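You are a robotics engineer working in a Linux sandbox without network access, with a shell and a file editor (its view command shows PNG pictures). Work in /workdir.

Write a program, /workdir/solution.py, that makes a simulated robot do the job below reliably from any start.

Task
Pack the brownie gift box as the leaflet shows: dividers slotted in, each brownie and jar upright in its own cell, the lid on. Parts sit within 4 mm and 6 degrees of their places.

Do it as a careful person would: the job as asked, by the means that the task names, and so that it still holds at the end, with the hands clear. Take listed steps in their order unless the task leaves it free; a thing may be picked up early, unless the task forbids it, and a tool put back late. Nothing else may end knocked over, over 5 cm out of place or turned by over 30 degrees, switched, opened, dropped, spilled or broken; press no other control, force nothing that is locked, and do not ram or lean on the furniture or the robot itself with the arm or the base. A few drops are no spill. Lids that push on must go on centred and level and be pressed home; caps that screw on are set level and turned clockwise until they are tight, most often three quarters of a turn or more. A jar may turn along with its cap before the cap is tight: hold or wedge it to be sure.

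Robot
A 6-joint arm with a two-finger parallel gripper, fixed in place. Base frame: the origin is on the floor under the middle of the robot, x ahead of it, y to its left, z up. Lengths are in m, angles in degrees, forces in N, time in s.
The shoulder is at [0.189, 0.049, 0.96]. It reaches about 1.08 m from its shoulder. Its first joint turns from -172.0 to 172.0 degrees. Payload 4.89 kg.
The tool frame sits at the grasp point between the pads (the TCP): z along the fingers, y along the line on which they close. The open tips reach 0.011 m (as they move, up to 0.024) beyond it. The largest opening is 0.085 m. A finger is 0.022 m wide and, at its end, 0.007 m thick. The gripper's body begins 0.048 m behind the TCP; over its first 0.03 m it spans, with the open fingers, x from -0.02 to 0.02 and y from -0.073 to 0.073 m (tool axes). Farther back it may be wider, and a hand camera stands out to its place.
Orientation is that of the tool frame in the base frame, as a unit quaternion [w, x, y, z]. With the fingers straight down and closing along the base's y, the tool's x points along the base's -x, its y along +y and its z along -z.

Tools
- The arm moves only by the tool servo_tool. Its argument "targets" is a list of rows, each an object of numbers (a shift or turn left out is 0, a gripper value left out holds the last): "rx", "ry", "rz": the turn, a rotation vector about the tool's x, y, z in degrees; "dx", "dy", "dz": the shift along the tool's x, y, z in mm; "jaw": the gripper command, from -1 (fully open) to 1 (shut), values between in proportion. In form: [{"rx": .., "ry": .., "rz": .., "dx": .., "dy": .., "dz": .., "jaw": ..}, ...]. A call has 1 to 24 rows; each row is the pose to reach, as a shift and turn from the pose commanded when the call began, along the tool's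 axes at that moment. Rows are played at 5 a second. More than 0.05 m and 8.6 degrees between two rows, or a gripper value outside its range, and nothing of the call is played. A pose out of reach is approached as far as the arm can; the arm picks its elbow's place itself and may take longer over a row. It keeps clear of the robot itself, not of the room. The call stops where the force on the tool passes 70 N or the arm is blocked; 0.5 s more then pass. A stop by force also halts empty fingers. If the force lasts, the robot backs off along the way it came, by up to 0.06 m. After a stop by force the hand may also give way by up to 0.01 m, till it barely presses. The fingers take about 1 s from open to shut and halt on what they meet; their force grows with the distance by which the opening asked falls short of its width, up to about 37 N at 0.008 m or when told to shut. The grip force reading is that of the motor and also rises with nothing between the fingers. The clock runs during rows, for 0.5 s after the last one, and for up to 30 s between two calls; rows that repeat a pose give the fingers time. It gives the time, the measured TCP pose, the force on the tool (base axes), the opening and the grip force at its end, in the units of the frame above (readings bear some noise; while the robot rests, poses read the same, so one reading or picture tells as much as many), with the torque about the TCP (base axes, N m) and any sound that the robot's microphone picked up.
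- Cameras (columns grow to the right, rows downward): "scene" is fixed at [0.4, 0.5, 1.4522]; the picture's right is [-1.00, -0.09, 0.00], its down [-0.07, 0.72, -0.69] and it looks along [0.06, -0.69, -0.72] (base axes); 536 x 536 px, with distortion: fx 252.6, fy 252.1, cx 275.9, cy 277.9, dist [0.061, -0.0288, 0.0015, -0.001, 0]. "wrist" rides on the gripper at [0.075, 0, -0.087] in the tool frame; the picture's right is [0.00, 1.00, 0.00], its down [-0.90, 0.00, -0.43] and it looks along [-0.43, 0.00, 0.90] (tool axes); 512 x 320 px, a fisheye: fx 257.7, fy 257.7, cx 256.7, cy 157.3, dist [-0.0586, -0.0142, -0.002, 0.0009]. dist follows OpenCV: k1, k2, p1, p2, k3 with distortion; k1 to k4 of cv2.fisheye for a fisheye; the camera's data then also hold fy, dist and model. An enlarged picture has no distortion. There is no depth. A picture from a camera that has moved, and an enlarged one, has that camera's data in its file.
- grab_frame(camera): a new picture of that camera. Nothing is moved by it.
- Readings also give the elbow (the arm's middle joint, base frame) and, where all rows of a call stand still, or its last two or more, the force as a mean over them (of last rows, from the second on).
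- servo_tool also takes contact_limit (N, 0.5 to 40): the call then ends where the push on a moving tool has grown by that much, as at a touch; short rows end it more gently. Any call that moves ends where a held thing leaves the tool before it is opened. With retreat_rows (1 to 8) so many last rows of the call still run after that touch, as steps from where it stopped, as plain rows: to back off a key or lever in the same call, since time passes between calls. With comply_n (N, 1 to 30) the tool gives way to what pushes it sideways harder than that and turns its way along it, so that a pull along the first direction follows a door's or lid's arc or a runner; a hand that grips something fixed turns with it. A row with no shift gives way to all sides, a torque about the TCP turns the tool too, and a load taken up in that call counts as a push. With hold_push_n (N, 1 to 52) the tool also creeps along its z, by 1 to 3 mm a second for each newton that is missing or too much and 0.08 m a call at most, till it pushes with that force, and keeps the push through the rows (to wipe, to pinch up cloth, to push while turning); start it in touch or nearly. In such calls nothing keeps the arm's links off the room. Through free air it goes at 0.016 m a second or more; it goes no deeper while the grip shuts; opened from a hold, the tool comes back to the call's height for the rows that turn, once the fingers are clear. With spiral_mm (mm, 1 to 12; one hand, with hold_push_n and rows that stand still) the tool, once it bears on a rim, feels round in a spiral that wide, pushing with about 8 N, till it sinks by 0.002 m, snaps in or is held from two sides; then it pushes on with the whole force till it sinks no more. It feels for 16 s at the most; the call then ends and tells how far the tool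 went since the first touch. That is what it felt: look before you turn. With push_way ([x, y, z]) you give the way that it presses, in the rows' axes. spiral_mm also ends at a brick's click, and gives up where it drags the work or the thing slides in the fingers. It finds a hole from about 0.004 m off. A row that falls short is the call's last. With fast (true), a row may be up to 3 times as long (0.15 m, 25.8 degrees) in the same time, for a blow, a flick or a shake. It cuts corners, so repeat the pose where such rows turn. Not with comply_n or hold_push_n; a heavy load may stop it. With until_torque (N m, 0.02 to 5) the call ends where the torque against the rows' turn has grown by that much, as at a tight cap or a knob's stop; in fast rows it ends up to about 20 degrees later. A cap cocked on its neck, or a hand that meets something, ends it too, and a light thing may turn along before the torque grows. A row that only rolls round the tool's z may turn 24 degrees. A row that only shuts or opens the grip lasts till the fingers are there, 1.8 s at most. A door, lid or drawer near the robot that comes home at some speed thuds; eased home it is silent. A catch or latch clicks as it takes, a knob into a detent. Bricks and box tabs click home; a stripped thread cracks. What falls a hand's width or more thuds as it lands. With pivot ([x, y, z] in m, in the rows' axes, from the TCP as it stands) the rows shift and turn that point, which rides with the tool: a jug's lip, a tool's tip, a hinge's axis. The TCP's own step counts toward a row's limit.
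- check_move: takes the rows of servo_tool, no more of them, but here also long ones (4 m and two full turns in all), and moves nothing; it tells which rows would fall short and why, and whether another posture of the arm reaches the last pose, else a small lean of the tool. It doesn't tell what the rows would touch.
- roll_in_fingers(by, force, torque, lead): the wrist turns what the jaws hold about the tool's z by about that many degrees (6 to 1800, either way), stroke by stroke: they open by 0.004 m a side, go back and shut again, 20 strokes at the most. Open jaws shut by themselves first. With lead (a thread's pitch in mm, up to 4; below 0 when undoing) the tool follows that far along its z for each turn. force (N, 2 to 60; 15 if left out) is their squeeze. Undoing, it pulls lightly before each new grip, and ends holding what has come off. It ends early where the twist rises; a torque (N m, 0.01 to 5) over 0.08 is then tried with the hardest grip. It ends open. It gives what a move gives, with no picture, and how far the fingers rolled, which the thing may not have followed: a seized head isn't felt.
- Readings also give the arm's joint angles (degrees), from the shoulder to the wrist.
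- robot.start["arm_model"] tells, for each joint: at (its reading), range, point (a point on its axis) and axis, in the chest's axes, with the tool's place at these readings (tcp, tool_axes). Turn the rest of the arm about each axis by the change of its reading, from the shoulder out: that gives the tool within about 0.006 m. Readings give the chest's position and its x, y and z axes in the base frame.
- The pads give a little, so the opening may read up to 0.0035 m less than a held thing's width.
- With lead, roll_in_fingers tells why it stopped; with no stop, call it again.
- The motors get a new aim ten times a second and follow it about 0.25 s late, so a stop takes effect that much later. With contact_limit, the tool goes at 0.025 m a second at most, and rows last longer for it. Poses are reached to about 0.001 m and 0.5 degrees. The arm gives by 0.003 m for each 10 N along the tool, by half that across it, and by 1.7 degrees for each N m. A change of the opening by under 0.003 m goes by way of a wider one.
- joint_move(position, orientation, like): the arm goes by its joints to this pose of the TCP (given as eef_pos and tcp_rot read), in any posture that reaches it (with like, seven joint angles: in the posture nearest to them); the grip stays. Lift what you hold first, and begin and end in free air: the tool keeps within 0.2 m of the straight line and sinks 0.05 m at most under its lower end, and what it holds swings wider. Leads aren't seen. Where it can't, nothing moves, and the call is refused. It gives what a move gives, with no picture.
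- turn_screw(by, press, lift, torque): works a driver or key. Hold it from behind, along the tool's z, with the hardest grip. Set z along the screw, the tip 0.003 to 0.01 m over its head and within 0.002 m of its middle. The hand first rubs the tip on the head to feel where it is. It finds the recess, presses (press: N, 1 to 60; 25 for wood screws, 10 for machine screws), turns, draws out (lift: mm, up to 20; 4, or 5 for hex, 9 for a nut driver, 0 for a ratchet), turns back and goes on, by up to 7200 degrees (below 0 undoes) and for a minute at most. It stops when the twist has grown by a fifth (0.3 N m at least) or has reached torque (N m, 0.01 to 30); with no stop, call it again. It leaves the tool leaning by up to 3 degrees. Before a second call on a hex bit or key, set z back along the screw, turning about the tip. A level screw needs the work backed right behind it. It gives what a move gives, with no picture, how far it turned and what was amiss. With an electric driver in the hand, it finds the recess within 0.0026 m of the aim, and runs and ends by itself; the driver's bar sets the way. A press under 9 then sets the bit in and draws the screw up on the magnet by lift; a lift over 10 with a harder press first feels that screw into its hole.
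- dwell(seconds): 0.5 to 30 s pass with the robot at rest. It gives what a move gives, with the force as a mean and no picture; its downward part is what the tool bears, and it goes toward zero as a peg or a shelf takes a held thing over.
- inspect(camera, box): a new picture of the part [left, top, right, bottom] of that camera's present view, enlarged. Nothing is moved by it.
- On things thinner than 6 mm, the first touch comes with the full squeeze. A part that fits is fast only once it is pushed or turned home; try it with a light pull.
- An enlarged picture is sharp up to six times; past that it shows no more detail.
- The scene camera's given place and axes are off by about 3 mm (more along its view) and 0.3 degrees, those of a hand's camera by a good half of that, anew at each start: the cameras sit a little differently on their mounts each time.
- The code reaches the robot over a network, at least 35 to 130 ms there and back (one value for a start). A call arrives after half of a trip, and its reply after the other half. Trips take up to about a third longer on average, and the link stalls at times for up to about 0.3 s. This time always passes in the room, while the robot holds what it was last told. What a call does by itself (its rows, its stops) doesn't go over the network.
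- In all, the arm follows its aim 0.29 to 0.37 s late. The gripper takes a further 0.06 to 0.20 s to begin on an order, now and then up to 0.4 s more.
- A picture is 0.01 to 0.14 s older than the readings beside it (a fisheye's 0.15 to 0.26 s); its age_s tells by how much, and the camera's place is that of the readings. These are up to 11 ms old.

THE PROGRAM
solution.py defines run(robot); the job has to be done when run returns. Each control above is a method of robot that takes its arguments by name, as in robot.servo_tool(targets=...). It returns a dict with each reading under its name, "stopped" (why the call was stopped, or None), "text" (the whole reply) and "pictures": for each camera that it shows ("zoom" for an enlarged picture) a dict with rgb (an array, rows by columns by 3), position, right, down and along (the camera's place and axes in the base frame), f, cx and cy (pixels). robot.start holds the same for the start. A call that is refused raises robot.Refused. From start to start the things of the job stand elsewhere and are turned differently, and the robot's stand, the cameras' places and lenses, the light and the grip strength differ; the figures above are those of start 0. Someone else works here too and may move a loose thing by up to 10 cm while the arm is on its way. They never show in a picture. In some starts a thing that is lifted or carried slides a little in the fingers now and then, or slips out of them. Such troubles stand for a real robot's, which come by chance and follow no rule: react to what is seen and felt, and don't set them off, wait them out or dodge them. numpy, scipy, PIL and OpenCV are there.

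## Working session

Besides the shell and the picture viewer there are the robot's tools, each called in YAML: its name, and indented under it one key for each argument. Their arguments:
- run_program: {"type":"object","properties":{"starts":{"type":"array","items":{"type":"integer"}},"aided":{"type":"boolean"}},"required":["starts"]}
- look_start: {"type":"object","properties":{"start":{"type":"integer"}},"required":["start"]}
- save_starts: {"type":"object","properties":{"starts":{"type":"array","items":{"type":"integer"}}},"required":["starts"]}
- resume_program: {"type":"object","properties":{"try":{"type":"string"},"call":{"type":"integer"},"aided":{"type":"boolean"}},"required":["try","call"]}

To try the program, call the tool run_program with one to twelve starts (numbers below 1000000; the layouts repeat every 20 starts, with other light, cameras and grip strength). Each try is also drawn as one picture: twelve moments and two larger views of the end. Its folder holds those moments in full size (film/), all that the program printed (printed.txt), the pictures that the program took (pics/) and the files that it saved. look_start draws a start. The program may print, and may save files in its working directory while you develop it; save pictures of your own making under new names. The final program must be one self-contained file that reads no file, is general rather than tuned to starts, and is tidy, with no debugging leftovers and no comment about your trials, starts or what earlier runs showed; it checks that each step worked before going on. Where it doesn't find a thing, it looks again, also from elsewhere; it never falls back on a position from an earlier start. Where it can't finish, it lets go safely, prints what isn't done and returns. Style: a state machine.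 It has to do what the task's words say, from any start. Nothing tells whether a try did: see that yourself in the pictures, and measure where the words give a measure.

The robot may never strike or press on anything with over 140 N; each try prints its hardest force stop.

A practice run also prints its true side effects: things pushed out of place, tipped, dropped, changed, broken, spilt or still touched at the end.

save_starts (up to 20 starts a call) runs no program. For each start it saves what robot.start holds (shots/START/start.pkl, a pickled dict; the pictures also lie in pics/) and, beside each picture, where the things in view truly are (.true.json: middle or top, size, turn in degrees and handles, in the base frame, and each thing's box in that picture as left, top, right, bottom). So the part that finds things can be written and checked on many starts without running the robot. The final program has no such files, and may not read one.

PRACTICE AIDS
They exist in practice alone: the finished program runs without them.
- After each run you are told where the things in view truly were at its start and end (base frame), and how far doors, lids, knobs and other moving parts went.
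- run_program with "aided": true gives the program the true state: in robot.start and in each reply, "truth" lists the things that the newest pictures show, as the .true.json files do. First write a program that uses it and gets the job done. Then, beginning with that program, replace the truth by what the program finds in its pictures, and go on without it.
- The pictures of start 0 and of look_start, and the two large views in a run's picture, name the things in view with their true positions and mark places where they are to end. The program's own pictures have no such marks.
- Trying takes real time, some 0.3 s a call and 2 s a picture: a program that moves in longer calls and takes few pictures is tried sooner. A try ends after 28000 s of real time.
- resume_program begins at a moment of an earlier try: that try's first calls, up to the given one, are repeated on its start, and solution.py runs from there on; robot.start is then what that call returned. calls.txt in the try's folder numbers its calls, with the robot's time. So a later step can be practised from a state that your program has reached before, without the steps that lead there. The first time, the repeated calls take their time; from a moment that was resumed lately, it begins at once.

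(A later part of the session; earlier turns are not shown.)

View /workdir/v/a.png

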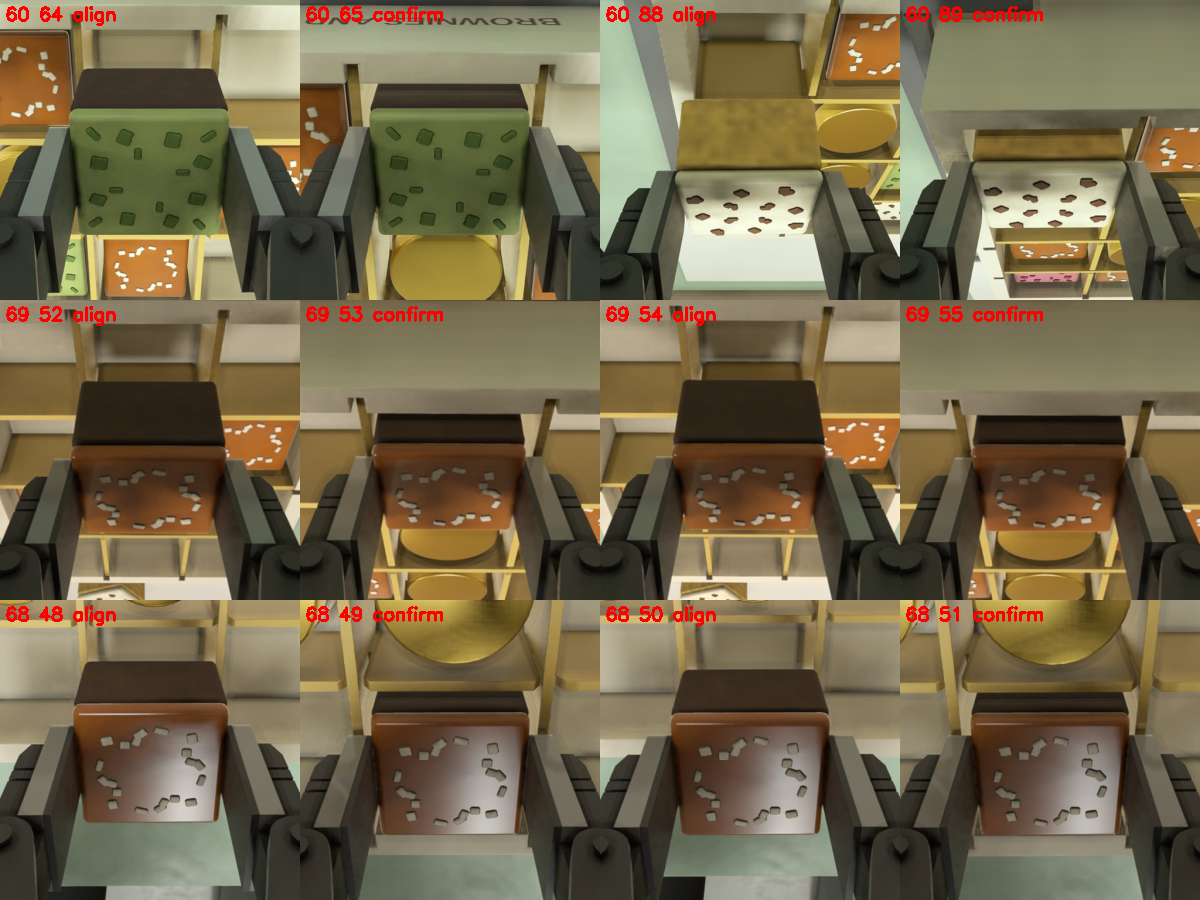

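```bash
cd /workdir && wc -l src/*.py && cat src/10_geom.py src/05_dbg.py src/20_arm.py
```

```text
   30 src/05_dbg.py
  119 src/10_geom.py
   99 src/20_arm.py
  165 src/30_view.py
  189 src/40_fit.py
  106 src/50_motion.py
  114 src/55_room.py
  233 src/60_parts.py
  183 src/65_find.py
  174 src/70_bench.py
  383 src/80_job.py
 1795 total
import collections
import copy
import functools
import itertools

import cv2
import numpy as np
from scipy.ndimage import median_filter
from scipy.spatial.transform import Rotation

MM = 0.001
UP = np.array([0.0, 0, 1])
SIDES = [(side * np.eye(3)[axis], np.eye(3)[1 - axis]) for axis in (0, 1) for side in (1, -1)]


# ---------------------------------------------------------------- geometry
# A pose is a 4 x 4 matrix. Lengths are in metres and angles in degrees.

def pose(rot=np.eye(3), at=(0, 0, 0)):
    out = np.eye(4)
    out[:3, :3], out[:3, 3] = rot, at
    return out


def shift(x=0.0, y=0.0, z=0.0):
    return pose(at=(x, y, z))


def turn(x=0.0, y=0.0, z=0.0):
    return pose(Rotation.from_rotvec([x, y, z], degrees=True).as_matrix())


def inv(frame):
    return pose(frame[:3, :3].T, -frame[:3, :3].T @ frame[:3, 3])


def apply(frame, points):
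    return np.asarray(points, float) @ frame[:3, :3].T + frame[:3, 3]


def about(point, motion):
    """The motion with its turn taken about this point."""
    return shift(*point) @ motion @ shift(*-np.asarray(point))


def rotvec(frame):
    return Rotation.from_matrix(frame[:3, :3]).as_rotvec(degrees=True)


def unit(vectors):
    return vectors / (np.linalg.norm(vectors, axis=-1, keepdims=True) + 1e-12)


def wrap(angle, period=360.0):
    return (angle + period / 2) % period - period / 2


def heading(frame):
    return np.degrees(np.arctan2(frame[1, 0], frame[0, 0]))


def lean(frame):
    """Angle between a frame's z axis and the vertical."""
    return np.degrees(np.arccos(np.clip(frame[2, 2], -1, 1)))


def apart(a, b):
    return np.linalg.norm(a[:3, 3] - b[:3, 3])


def travel(a, b):
    """About how far the hand moves between two poses."""
    cosine = np.clip(((a[:3, :3] * b[:3, :3]).sum() - 1) / 2, -1, 1)
    return apart(a, b) + 0.1 * np.arccos(cosine)


def corners(half):
    return np.array(list(itertools.product((-1, 1), repeat=3))) * half


def swing_twist(frame):
    """Splits a frame's rotation into turn(z=twist) @ turn(*swing), with a swing about a level axis."""
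    swing = unit(np.cross(frame[2, :3], UP)) * lean(frame)
    return swing, heading(frame @ turn(*-swing))


class Block:
    """An oriented box, used for obstacles and for things that hide others."""

    def __init__(self, frame, half):
        self.frame, self.half = frame, np.asarray(half, float)

    @classmethod
    def between(cls, low, high, frame=np.eye(4)):
        low, high = np.asarray(low, float), np.asarray(high, float)
        return cls(frame @ shift(*(low + high) / 2), np.abs(high - low) / 2)

    def moved(self, frame):
        return Block(frame @ self.frame, self.half)

    def distance(self, points):
        over = np.abs(apply(inv(self.frame), points)) - self.half
        return np.linalg.norm(np.maximum(over, 0), axis=-1) + np.minimum(over.max(-1), 0)

    def hides(self, eye, points, margin=0.0):
        back = inv(self.frame)
        origin = apply(back, eye)
        way = apply(back, points) - origin
        way = np.where(np.abs(way) < 1e-9, 1e-9, way)
        a, b = (-self.half - margin - origin) / way, (self.half + margin - origin) / way
        near, far = np.minimum(a, b).max(-1), np.maximum(a, b).min(-1)
        return (near < far) & (near < 1) & (far > 0)

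    def skin(self, step):
        """Points spread over the surface."""
        axes = [np.linspace(-h, h, max(2, int(np.ceil(2 * h / step)) + 1)) for h in self.half]
        grid = np.stack(np.meshgrid(*axes), -1).reshape(-1, 3)
        return apply(self.frame, grid[(np.abs(grid) > self.half - 1e-9).any(1)])

class DBG:
    import pickle as _p
    n=0; ncall=0; tag=''; quiet=False
    @staticmethod
    def call(arm,batch,options):
        r=arm.reply; e=inv(batch[-1])@arm.tool
        sol=arm.kinematics.solve(arm.tool)
        dj=np.abs(sol[0]-r['joint angles']).max() if sol else -1
        DBG.log(f"    t{r['time']} n{len(batch)} {np.round(arm.tool[:3,3]*1000,1)} err{np.round((arm.tool[:3,3]-batch[-1][:3,3])*1000,1)} F{r.get('mean force',r['contact_force'])} T{r['ft_torque']} w{r['grip_width']*1000:.1f} g{r['finger_force']}",options or '',f'DJ{dj:.1f} {r["joint angles"]} {np.round(sol[0],1) if sol else 0}' if dj>2 or dj<0 else '',r['stopped'] or '',{k:v for k,v in r.items() if k not in DBG.known} or '')
    known=('mean force','stopped','text','time','eef_pos','tcp_rot','contact_force','ft_torque','grip_width','finger_force','joint angles','elbow',"joints allow a turn about the tool's z of",'chest position','chest axes','truth','pictures')
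    @staticmethod
    def view(arm,view,picture):
        DBG.n+=1
        d={k:v for k,v in picture.items() if k!='rgb'}
        with open('views.pkl','ab') as f: DBG._p.dump(dict(n=DBG.n,pic=d,correction=arm.correction,opening=arm.opening,tag=DBG.tag,time=arm.reply['time'],key=int(view.rgb.astype(int).sum()),truth=arm.reply.get('truth')),f)
        view.n=DBG.n
        DBG.log(f"    view {DBG.n} {DBG.tag}")
    @staticmethod
    def save(name,obj):
        with open(name+'.pkl','wb') as f: DBG._p.dump(obj,f)
    @staticmethod
    def log(*a):
        with open('log.txt','a') as f: print(*a,file=f)
    @staticmethod
    def P(T): return f'{np.round(T[:3,3]*1000,1)} {np.round(rotvec(T),1)}'
    @staticmethod
    def seat(*a): DBG.log('SEAT',*a)
    @staticmethod
    def say(*a,**k): DBG.log(*a); print(*a,**k)
np.set_printoptions(suppress=True)

# ---------------------------------------------------------------- hand and arm

FULL_OPENING = 85 * MM
FINGERS_DOWN = turn(y=180)
CAMERA_MOUNT = pose(Rotation.from_euler("ZXZ", [-90, 25.5, 180], degrees=True).as_matrix(),
                    (0.075, 0, -0.087))


def tip_reach(opening):
    """How far the finger tips stand beyond the TCP; they swing on a parallel linkage."""
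    link = 57.5 * MM
    return np.sqrt(link ** 2 - (opening / 2 - 5.7 * MM) ** 2) - 33 * MM


def hand_blocks(opening):
    """The gripper at this opening as boxes in the tool frame; the two pads come first."""
    w, tip = opening / 2 / MM, tip_reach(opening) / MM
    finger = [((-11, w, tip - 38), (11, w + 7.5, tip)),
              ((-8, w + 7, tip - 38), (8, w + 14, tip - 17)),
              ((-14, w + 1, tip - 58), (14, w + 22, tip - 34)),
              ((-14, w + 12, -62), (14, w + 33, tip - 43)),
              ((-20, 6, -92), (20, w + 16, tip - 40)),
              ((-14, 24, -96), (14, 69, -58))]
    parts = [(np.multiply(low, (1, side, 1)), np.multiply(high, (1, side, 1)))
             for low, high in finger for side in (1, -1)]
    parts.append(((-32, -43, -142), (32, 43, -64)))
    return [Block.between(np.multiply(low, MM), np.multiply(high, MM)) for low, high in parts]


@functools.cache
def hand_skin(opening):
    """Points on everything that rides on the flange, in the tool frame."""
    extras = [Block.between((-0.017, -0.017, -0.036), (0.017, 0.017, 0), CAMERA_MOUNT),
              Block.between((0.03, -0.008, -0.135), (0.085, 0.008, -0.105)),
              Block.between((-0.062, -0.024, -0.155), (-0.03, 0.024, -0.078))]
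    blocks = hand_blocks(opening)
    return np.vstack([b.skin(0.008) for b in blocks[:2]] + [b.skin(0.018) for b in blocks[2:] + extras])


class Kinematics:
    """Closed-form model of the arm in its elbow-up, wrist-down posture."""

    def __init__(self, start):
        model = start["arm_model"]
        point, axis = np.array(model["point"]), np.array(model["axis"])
        self.foot = np.array(start["chest position"]) + point[0]
        across = axis[1]

        def span(a, b):
            return np.linalg.norm(np.cross(point[b] - point[a], across))

        self.upper, self.fore = span(1, 3), span(3, 4)
        self.sideways = (point[5] - point[0]) @ across
        self.outward = abs((point[6] - point[5]) @ axis[5])
        self.to_tcp = (np.array(model["tcp"]) - point[5]) @ axis[6]
        self.range = np.array(model["range"])

    def solve(self, tool):
        """Returns the joint angles and the arm as spheres, or None out of reach."""
        along = tool[:3, 2]
        wrist = tool[:3, 3] - along * self.to_tcp - self.foot
        radius = np.hypot(*wrist[:2])
        if radius < self.sideways + 0.03:
            return None
        pan = np.arctan2(wrist[1], wrist[0]) - np.arcsin(self.sideways / radius)
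        out = np.array([np.cos(pan), np.sin(pan), 0])
        across = np.cross(UP, out)
        neck = unit(np.cross(along, across))
        knuckle = wrist - neck * self.outward
        r, h = knuckle @ out, knuckle[2]
        reach = np.hypot(r, h)
        bend = (reach ** 2 - self.upper ** 2 - self.fore ** 2) / (2 * self.upper * self.fore)
        if abs(bend) > 1:
            return None
        bend = np.arccos(bend)
        lift = np.arctan2(r, h) - np.arctan2(self.fore * np.sin(bend),
                                             self.upper + self.fore * np.cos(bend))
        elbow = self.upper * (out * np.sin(lift) + UP * np.cos(lift))
        pitch = lift + bend - np.arctan2(-neck[2], neck @ out)
        swing = np.arccos(along @ across)
        roll = np.arctan2(-tool[:3, 1] @ -neck, -tool[:3, 0] @ neck)
        angles = np.degrees([pan, lift, 0, bend, pitch, swing, roll])
        inner = knuckle - across * self.sideways
        links = [(across * 0.138, elbow + across * 0.138, 0.062),
                 (elbow + across * 0.15, elbow, 0.068),
                 (elbow, inner, 0.048),
                 (inner - across * 0.016, knuckle, 0.05),
                 (knuckle - neck * 0.018, wrist, 0.05),
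                 (wrist - along * 0.018, wrist + along * 0.09, 0.048)]
        steps = np.linspace(0, 1, 7)[:, None]
        centres = np.vstack([a + steps * (b - a) for a, b, _ in links]) + self.foot
        return angles, centres, np.repeat([radius for _, _, radius in links], len(steps))

    def slack(self, angles):
        """Degrees left to the nearest joint limit."""
        room = np.minimum(angles - self.range[:, 0], self.range[:, 1] - angles)
        return room[self.range[:, 1] > self.range[:, 0]].min()
```

```bash
cd /workdir && cat src/30_view.py src/40_fit.py
```

```text
# ---------------------------------------------------------------- pictures

def logs(colours):
    return np.log(np.maximum(colours, 0) + 8)


def lookup(image, pixels, blend=cv2.INTER_NEAREST):
    grid = np.clip(pixels, -9, 9999).astype(np.float32).reshape(-1, pixels.shape[-2], 2)
    found = cv2.remap(image, grid, None, blend, borderMode=cv2.BORDER_REPLICATE)
    return found.reshape(*pixels.shape[:-1], *image.shape[2:])


class View:
    """One picture with its camera model."""

    def __init__(self, picture, correction=np.eye(4), opening=None):
        self.rgb = np.asarray(picture["rgb"])
        self.colour = self.rgb.astype(np.float32)
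        axes = np.array([picture["right"], picture["down"], picture["along"]], float).T
        self.given = pose(Rotation.from_matrix(axes).as_matrix(), picture["position"])
        self.camera = self.given @ correction
        self.tool = self.given @ inv(CAMERA_MOUNT)
        self.focal = np.array([picture["f"], picture.get("fy", picture["f"])], float)
        self.centre = np.array([picture["cx"], picture["cy"]], float)
        self.lens, self.dist = picture.get("model"), picture.get("dist")
        self.size = np.array(self.rgb.shape[1::-1])
        self.hand = [] if opening is None else [b.moved(self.tool) for b in hand_blocks(opening)]

    @property
    def eye(self):
        return self.camera[:3, 3]

    def corrected(self, correction):
        other = copy.copy(self)
        other.camera = self.given @ correction
        return other

    def project(self, points):
        return self.project_local(apply(inv(self.camera), points))

    def project_local(self, local):
        flat = local[..., :2] / np.maximum(local[..., 2:], 1e-4)
        r2 = (flat ** 2).sum(-1, keepdims=True)
        if self.lens == "fisheye":
            r = np.sqrt(r2) + 1e-9
            angle = np.arctan(r)
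            bent = angle * np.polyval([*self.dist[::-1], 1], angle ** 2)
            flat = np.where(angle < 1.08, flat / r * bent, 9.0)
        elif self.lens:
            k1, k2, p1, p2, k3 = self.dist
            x, y = flat[..., :1], flat[..., 1:]
            skew = np.concatenate([2 * p1 * x * y + p2 * (r2 + 2 * x * x),
                                   2 * p2 * x * y + p1 * (r2 + 2 * y * y)], -1)
            flat = np.where(r2 < 2.5, flat * np.polyval([k3, k2, k1, 1], r2) + skew, 9.0)
        return flat * self.focal + self.centre

    def inside(self, pixels, border=2):
        return ((pixels > border) & (pixels < self.size - 1 - border)).all(-1)

    def sees(self, points, blocks=(), margin=1 * MM):
        seen = self.inside(self.project(points))
        for block in self.hand:
            seen &= ~block.hides(self.eye, points, margin)
        for block in blocks:
            seen &= ~block.hides(self.eye, points)
        return seen

    def sample(self, pixels):
        """Colours at these pixels."""
        return lookup(self.colour, pixels, cv2.INTER_CUBIC)

    def free_mask(self):
        """The pixels that the hand does not cover."""
        mask = np.ones(self.rgb.shape[:2], np.uint8)
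        for block in self.hand:
            local = apply(inv(self.camera), Block(block.frame, block.half + MM).skin(0.01))
            local = local[local[:, 2] > 0.5 * np.linalg.norm(local, axis=1)]
            if len(local) > 2:
                hull = cv2.convexHull(self.project_local(local).astype(np.int32))
                cv2.fillConvexPoly(mask, hull, 0)
        return mask

    def flatten(self, chart, blocks=()):
        """Log colours on a chart's plane, and where they are valid."""
        pixels = self.project(chart.points)
        valid = (lookup(self.free_mask(), pixels) > 0) & self.inside(pixels)
        for block in blocks:
            valid[valid] = ~block.hides(self.eye, chart.points[valid])
        return logs(self.sample(pixels)), valid


class Chart:
    """A grid on the z = 0 plane of a frame; rows run along x and columns along y."""

    def __init__(self, frame, x_span, y_span, step):
        self.frame, self.step, self.origin = frame, step, np.array([x_span[0], y_span[0]])
        x, y = np.meshgrid(np.arange(*x_span, step), np.arange(*y_span, step), indexing="ij")
        self.local = np.stack([x, y, 0 * x], -1)
        self.points = apply(frame, self.local)

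    def seen_in(self, view):
        """The part of this chart that a view shows, or None."""
        sparse = self.local[::8, ::8]
        shown = sparse[view.inside(view.project(apply(self.frame, sparse)))]
        if len(shown) < 9:
            return None
        low = np.maximum(shown.min(0) - 8 * self.step, self.local[0, 0])
        high = np.minimum(shown.max(0) + 8 * self.step, self.local[-1, -1])
        return Chart(self.frame, (low[0], high[0]), (low[1], high[1]), self.step)

    def place(self, row, column, yaw=0.0):
        return self.frame @ shift(*(self.origin + self.step * np.array([row, column]))) @ turn(z=yaw)


def line_kernel(lines, yaw, step):
    """A filter that averages along weighted segments (a, b, weight), turned by yaw."""
    radius = int(max(np.hypot(*end) for a, b, _ in lines for end in (a, b)) / step) + 2
    kernel = np.zeros((2 * radius + 1, 2 * radius + 1), np.float32)
    for a, b, weight in lines:
        spots = np.linspace(a, b, 200) @ turn(z=yaw)[:2, :2].T / step + radius
        base = np.floor(spots).astype(int)
        for offset in itertools.product((0, 1), repeat=2):
            share = np.prod(1 - np.abs(spots - base - offset), axis=1)
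            np.add.at(kernel, tuple((base + offset).T), share * weight / len(spots))
    return kernel


def ridge_map(image, valid, yaw, width, cap):
    """How much brighter each pixel is than both its neighbours, `width` pixels off along yaw."""
    dx, dy = width * np.cos(np.radians(yaw)), width * np.sin(np.radians(yaw))
    total = np.zeros_like(image)
    masked = np.where(valid, image, np.nan).astype(np.float32)
    for sign in (1, -1):
        move = np.float32([[1, 0, sign * dy], [0, 1, sign * dx]])
        other = cv2.warpAffine(masked, move, image.shape[::-1], borderValue=np.nan)
        total += np.nan_to_num(np.clip((masked - other) / cap, -1, 1))
    return total / 2


def rectangle_scores(image, valid, chart, half, width, cap, yaws):
    """Match of a bright rectangular band (centre line at `half`) for each yaw and place."""
    a, b = half
    scores = []
    for yaw in yaws:
        total = 0
        for normal, lines in ((0, [((s * a, -b), (s * a, b), 0.25) for s in (1, -1)]),
                              (90, [((-a, s * b), (a, s * b), 0.25) for s in (1, -1)])):
            ridge = ridge_map(image, valid, yaw + normal, width / chart.step, cap)
            total = total + cv2.filter2D(ridge, -1, line_kernel(lines, yaw, chart.step),
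                                         borderType=cv2.BORDER_CONSTANT)
        scores.append(total)
    return np.array(scores)


def peaks(scores, chart, yaws, spacing, count):
    """The best places in a stack of score maps, as (score, pose)."""
    best, found = scores.max(0), []
    for _ in range(count):
        row, column = np.unravel_index(best.argmax(), best.shape)
        found.append((float(best[row, column]),
                      chart.place(row, column, yaws[scores[:, row, column].argmax()])))
        cv2.circle(best, (int(column), int(row)), int(spacing / chart.step), -9.0, -1)
    return found


# ---------------------------------------------------------------- fitting edges

class Outline:
    """Sample points on the edges of a model, in the model's frame."""

    def __init__(self):
        self.points, self.along, self.out, self.faces, self.backs = (np.zeros((0, 3)) for _ in range(5))
        self.sign, self.radius, self.tag = np.zeros(0), np.zeros(0), np.zeros(0, "U12")

    def line(self, a, b, count, out, sign=0, tag="", face=(0, 0, 0), back=(0, 0, 0), radius=0.0):
        """Adds an edge. With sign 1 the picture darkens toward `out`, with -1 it brightens.
        It counts only while `face` is turned to the camera and `back` away from it.
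        A rounded edge is seen `radius` outside of the line from a to b."""
        a, b = np.asarray(a, float), np.asarray(b, float)
        self.points = np.vstack([self.points, a + (np.arange(count)[:, None] + 0.5) / count * (b - a)])
        for name, value in dict(along=unit(b - a), out=out, faces=face, backs=back).items():
            setattr(self, name, np.vstack([getattr(self, name), np.tile(value, (count, 1))]))
        for name, value in dict(sign=sign, radius=radius, tag=tag).items():
            setattr(self, name, np.append(getattr(self, name), [value] * count))
        return self

    def rectangle(self, half, z, count, sign=0, tag=""):
        for out, along in SIDES:
            middle, end = out * (*half, 0) + (0, 0, z), along * (np.array([*half, 0]) - 1.5 * MM)
            self.line(middle - end, middle + end, count, out, sign, tag)
        return self

    def silhouette(self, a, b, count, normals, radius, tag):
        """Adds the edge between two faces, for the views in which it bounds the solid."""
        for face, back in (normals, normals[::-1]):
            self.line(a, b, count, face + back, tag == "seam" and back[2] < 0, tag, face, back, radius)

    def slab(self, half, top, foot, radius, tags):
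        """Adds a box with rounded edges; `tags` name its upper, upright and lower edges."""
        core = np.array([*half, 0]) - radius * np.array([1, 1, 0])
        high, low = (top - radius) * UP, (foot + radius) * UP
        for out, along in SIDES:
            middle, end = out * core, along * (core - MM)
            for tag, level, normal in ((tags[0], high, UP), (tags[2], low, -UP)):
                if tag:
                    self.silhouette(middle + level - end, middle + level + end, 8, (out, normal), radius, tag)
            if tags[1]:
                side = np.cross(UP, out)
                corner = (out + side) * core
                self.silhouette(corner + high, corner + low, 4, (out, side), radius, tags[1])
        return self

    def ring(self, reach, z, tag, normal=None, radius=0.0, sign=0):
        """Adds a circle about z: a border drawn on a round side, or its edge with an end face."""
        for angle in range(0, 360, 15):
            out, along = turn(z=angle)[:3, :2].T
            if normal is None:
                spot = out * reach + UP * z
                self.line(spot - along * MM, spot + along * MM, 1, UP, sign, tag, out)
            else:
                spot = out * (reach - radius) + UP * z - normal * radius
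                self.silhouette(spot - along * MM, spot + along * MM, 1, (out, normal), radius, tag)
        return self

    def turned_to(self, eye):
        """Which points count from this place of the camera."""
        ray = unit(eye - self.points)
        return (((self.faces * ray).sum(-1) > 0.08) | ~self.faces.any(1)) & ((self.backs * ray).sum(-1) <= 0.08)

    def trace(self, view, frames):
        """For one pose or a stack of them: the points' pixels, the outward normals there, pixels
        to the metre, and which points count."""
        local = inv(view.camera) @ frames
        rot, at = np.swapaxes(local[..., :3, :3], -1, -2), local[..., None, :3, 3]
        points = self.points @ rot + at
        pixels = view.project_local(points)
        normal = unit(view.project_local(points + MM * self.along @ rot) - pixels)[..., ::-1] * [1, -1]
        outward = ((view.project_local(points + MM * self.out @ rot) - pixels) * normal).sum(-1, keepdims=True)
        eye = -at @ local[..., :3, :3]
        return pixels, np.where(outward < 0, -normal, normal), view.focal[0] / points[..., 2], self.turned_to(eye)

    def scan(self, view, frames, width):
        """A quick score for each of many poses: how well the outline lies on edges, give or take `width`."""
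        pixels, normal, scale, counted = self.trace(view, np.array(frames))
        soft = cv2.GaussianBlur(view.colour, (0, 0), 0.5 * width * np.median(scale))
        inner, outer = (lookup(soft, pixels + ((self.radius + step) * scale)[..., None] * normal)
                        for step in (-width, width))
        contrast = np.sqrt(np.square(inner - outer).mean(-1)) / ((inner + outer).mean(-1) / 2 + 20)
        counted &= view.inside(pixels) & (lookup(view.free_mask(), pixels) > 0)
        return (counted * (np.tanh(contrast / 0.2) * (self.sign * (inner - outer).mean(-1) >= 0) - 0.5)).sum(1)


class Matches:
    """Where the edges of an outline at a given pose are found in one view."""

    def __init__(self, view, outline, frame, reach, blocks):
        pixels, normal, scale, counted = outline.trace(view, frame)
        surface = apply(frame, outline.points + outline.radius[:, None] * unit(outline.out))
        index = np.flatnonzero(counted)[view.sees(surface[counted], blocks)]
        self.view, self.outline, self.seen = view, outline, index
        pixels, normal, scale = pixels[index], normal[index], scale[index]
        contrast = offset = np.zeros(len(index))
        if len(index):
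            contrast, offset = self.search(pixels + (outline.radius[index] * scale)[:, None] * normal, normal,
                                           np.maximum(reach * scale, 2.0), outline.sign[index])
        found = contrast > 0
        self.index, self.points, self.contrast = index[found], outline.points[index[found]], contrast[found]
        self.normal, self.scale = normal[found], scale[found]
        self.pixels = (pixels + offset[:, None] * normal)[found]

    def search(self, pixels, normal, reach, sign):
        """The strongest near edge across each point: its contrast (0 for none) and its offset."""
        step = max(0.5, reach.mean() / 10)
        steps = step * np.arange(-np.ceil(reach.max() / step) - 3, np.ceil(reach.max() / step) + 4)
        lines, tangent = pixels[:, None] + steps[:, None] * normal[:, None], normal[:, ::-1] * [1, -1]
        profile = sum(self.view.sample(lines + k * tangent[:, None]) for k in (-1.5, 0, 1.5)) / 3
        before, after = profile[:, :-4] + profile[:, 1:-3], profile[:, 3:-1] + profile[:, 4:]
        steps = steps[2:-2]
        strength = np.sqrt(((before - after) ** 2).mean(-1)) * (sign[:, None] * (before - after).mean(-1) >= 0)
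        contrast = strength / ((before + after).mean(-1) / 2 + 40)
        crest = (strength[:, 1:-1] >= strength[:, :-2]) & (strength[:, 1:-1] > strength[:, 2:])
        nearness = np.abs(steps[1:-1]) / reach[:, None]
        merit = np.sqrt(contrast[:, 1:-1]) * crest * (nearness <= 1) * (1 - 0.5 * nearness ** 2)
        rows, best = np.arange(len(pixels)), merit.argmax(1) + 1
        left, mid, right = (strength[rows, best + k] for k in (-1, 0, 1))
        fine = 0.5 * (left - right) / np.minimum(left - 2 * mid + right, -1e-6)
        return contrast[rows, best] * (merit.max(1) > 0) * (mid > 8), steps[best] + step * np.clip(fine, -1, 1)

    def misses(self, frame, correction=None):
        """Signed distances, in metres, from the model's edges to the found ones."""
        camera = self.view.camera if correction is None else self.view.given @ correction
        pixels = self.view.project_local(apply(inv(camera) @ frame, self.points))
        return ((self.pixels - pixels) * self.normal).sum(1) / self.scale


def nudge(change):
    return shift(*change[:3] * MM) @ turn(*change[3:6])


class Fit:
    """The pose at which an outline best matches some views.

    `spread` is how far the pose may be from `start`: x, y, z in mm and turns in degrees.
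    `reaches` are the search widths of the successive rounds, in mm. With `calibrate`, the
    hand camera's place on its mount is solved for as well.
    """

    def __init__(self, views, outline, start, spread, reaches, blocks=(), calibrate=False):
        spread = np.array([*spread, *([2, 2, 2, 0.3, 0.3, 0.3] if calibrate else [])], float)
        state = np.zeros(len(spread))

        def misses(trial):
            correction = nudge(trial[6:] * spread[6:]) if calibrate else None
            frame = start @ nudge(trial[:6] * spread[:6])
            return np.concatenate([m.misses(frame, correction) for m in self.matches]) / MM

        self.pose = start
        for reach in reaches:
            self.matches = [Matches(view, outline, self.pose, reach * MM, blocks) for view in views]
            for _ in range(4):
                miss = misses(state)
                slope = np.array([misses(state + 1e-3 * e) - miss for e in np.eye(len(state))]).T * 1e3
                width = 0.3 * reach
                weight = 1 / (1 + (miss / width) ** 2) ** 2 / width ** 2
                normal = slope.T * weight @ slope + np.eye(len(state))
                state -= np.linalg.solve(normal, slope.T * weight @ miss + state)
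            self.pose = start @ nudge(state[:6] * spread[:6])
            if calibrate:
                self.correction = nudge(state[6:] * spread[6:])
                views = [view.corrected(self.correction) for view in views]

    def tally(self, *tags):
        """Of the visible edge points (with these tags): how many lie on a clear edge, and their number."""
        hits = seen = 0
        for match in self.matches:
            wanted = np.isin(match.outline.tag, tags) | (not tags)
            near = np.abs(match.misses(self.pose)) < np.maximum(0.4 * MM, 0.9 / match.scale)
            hits += np.tanh(match.contrast[near & wanted[match.index]] / 0.1).sum()
            seen += wanted[match.seen].sum()
        return hits, seen

    def support(self, *tags):
        hits, seen = self.tally(*tags)
        return float(hits / max(seen, 4))

    def evidence(self):
        hits, seen = self.tally()
        return hits - 0.4 * seen


def best_fit(views, outline, starts, *settings, **options):
    return max((Fit(views, outline, start, *settings, **options) for start in starts), key=Fit.evidence)
```

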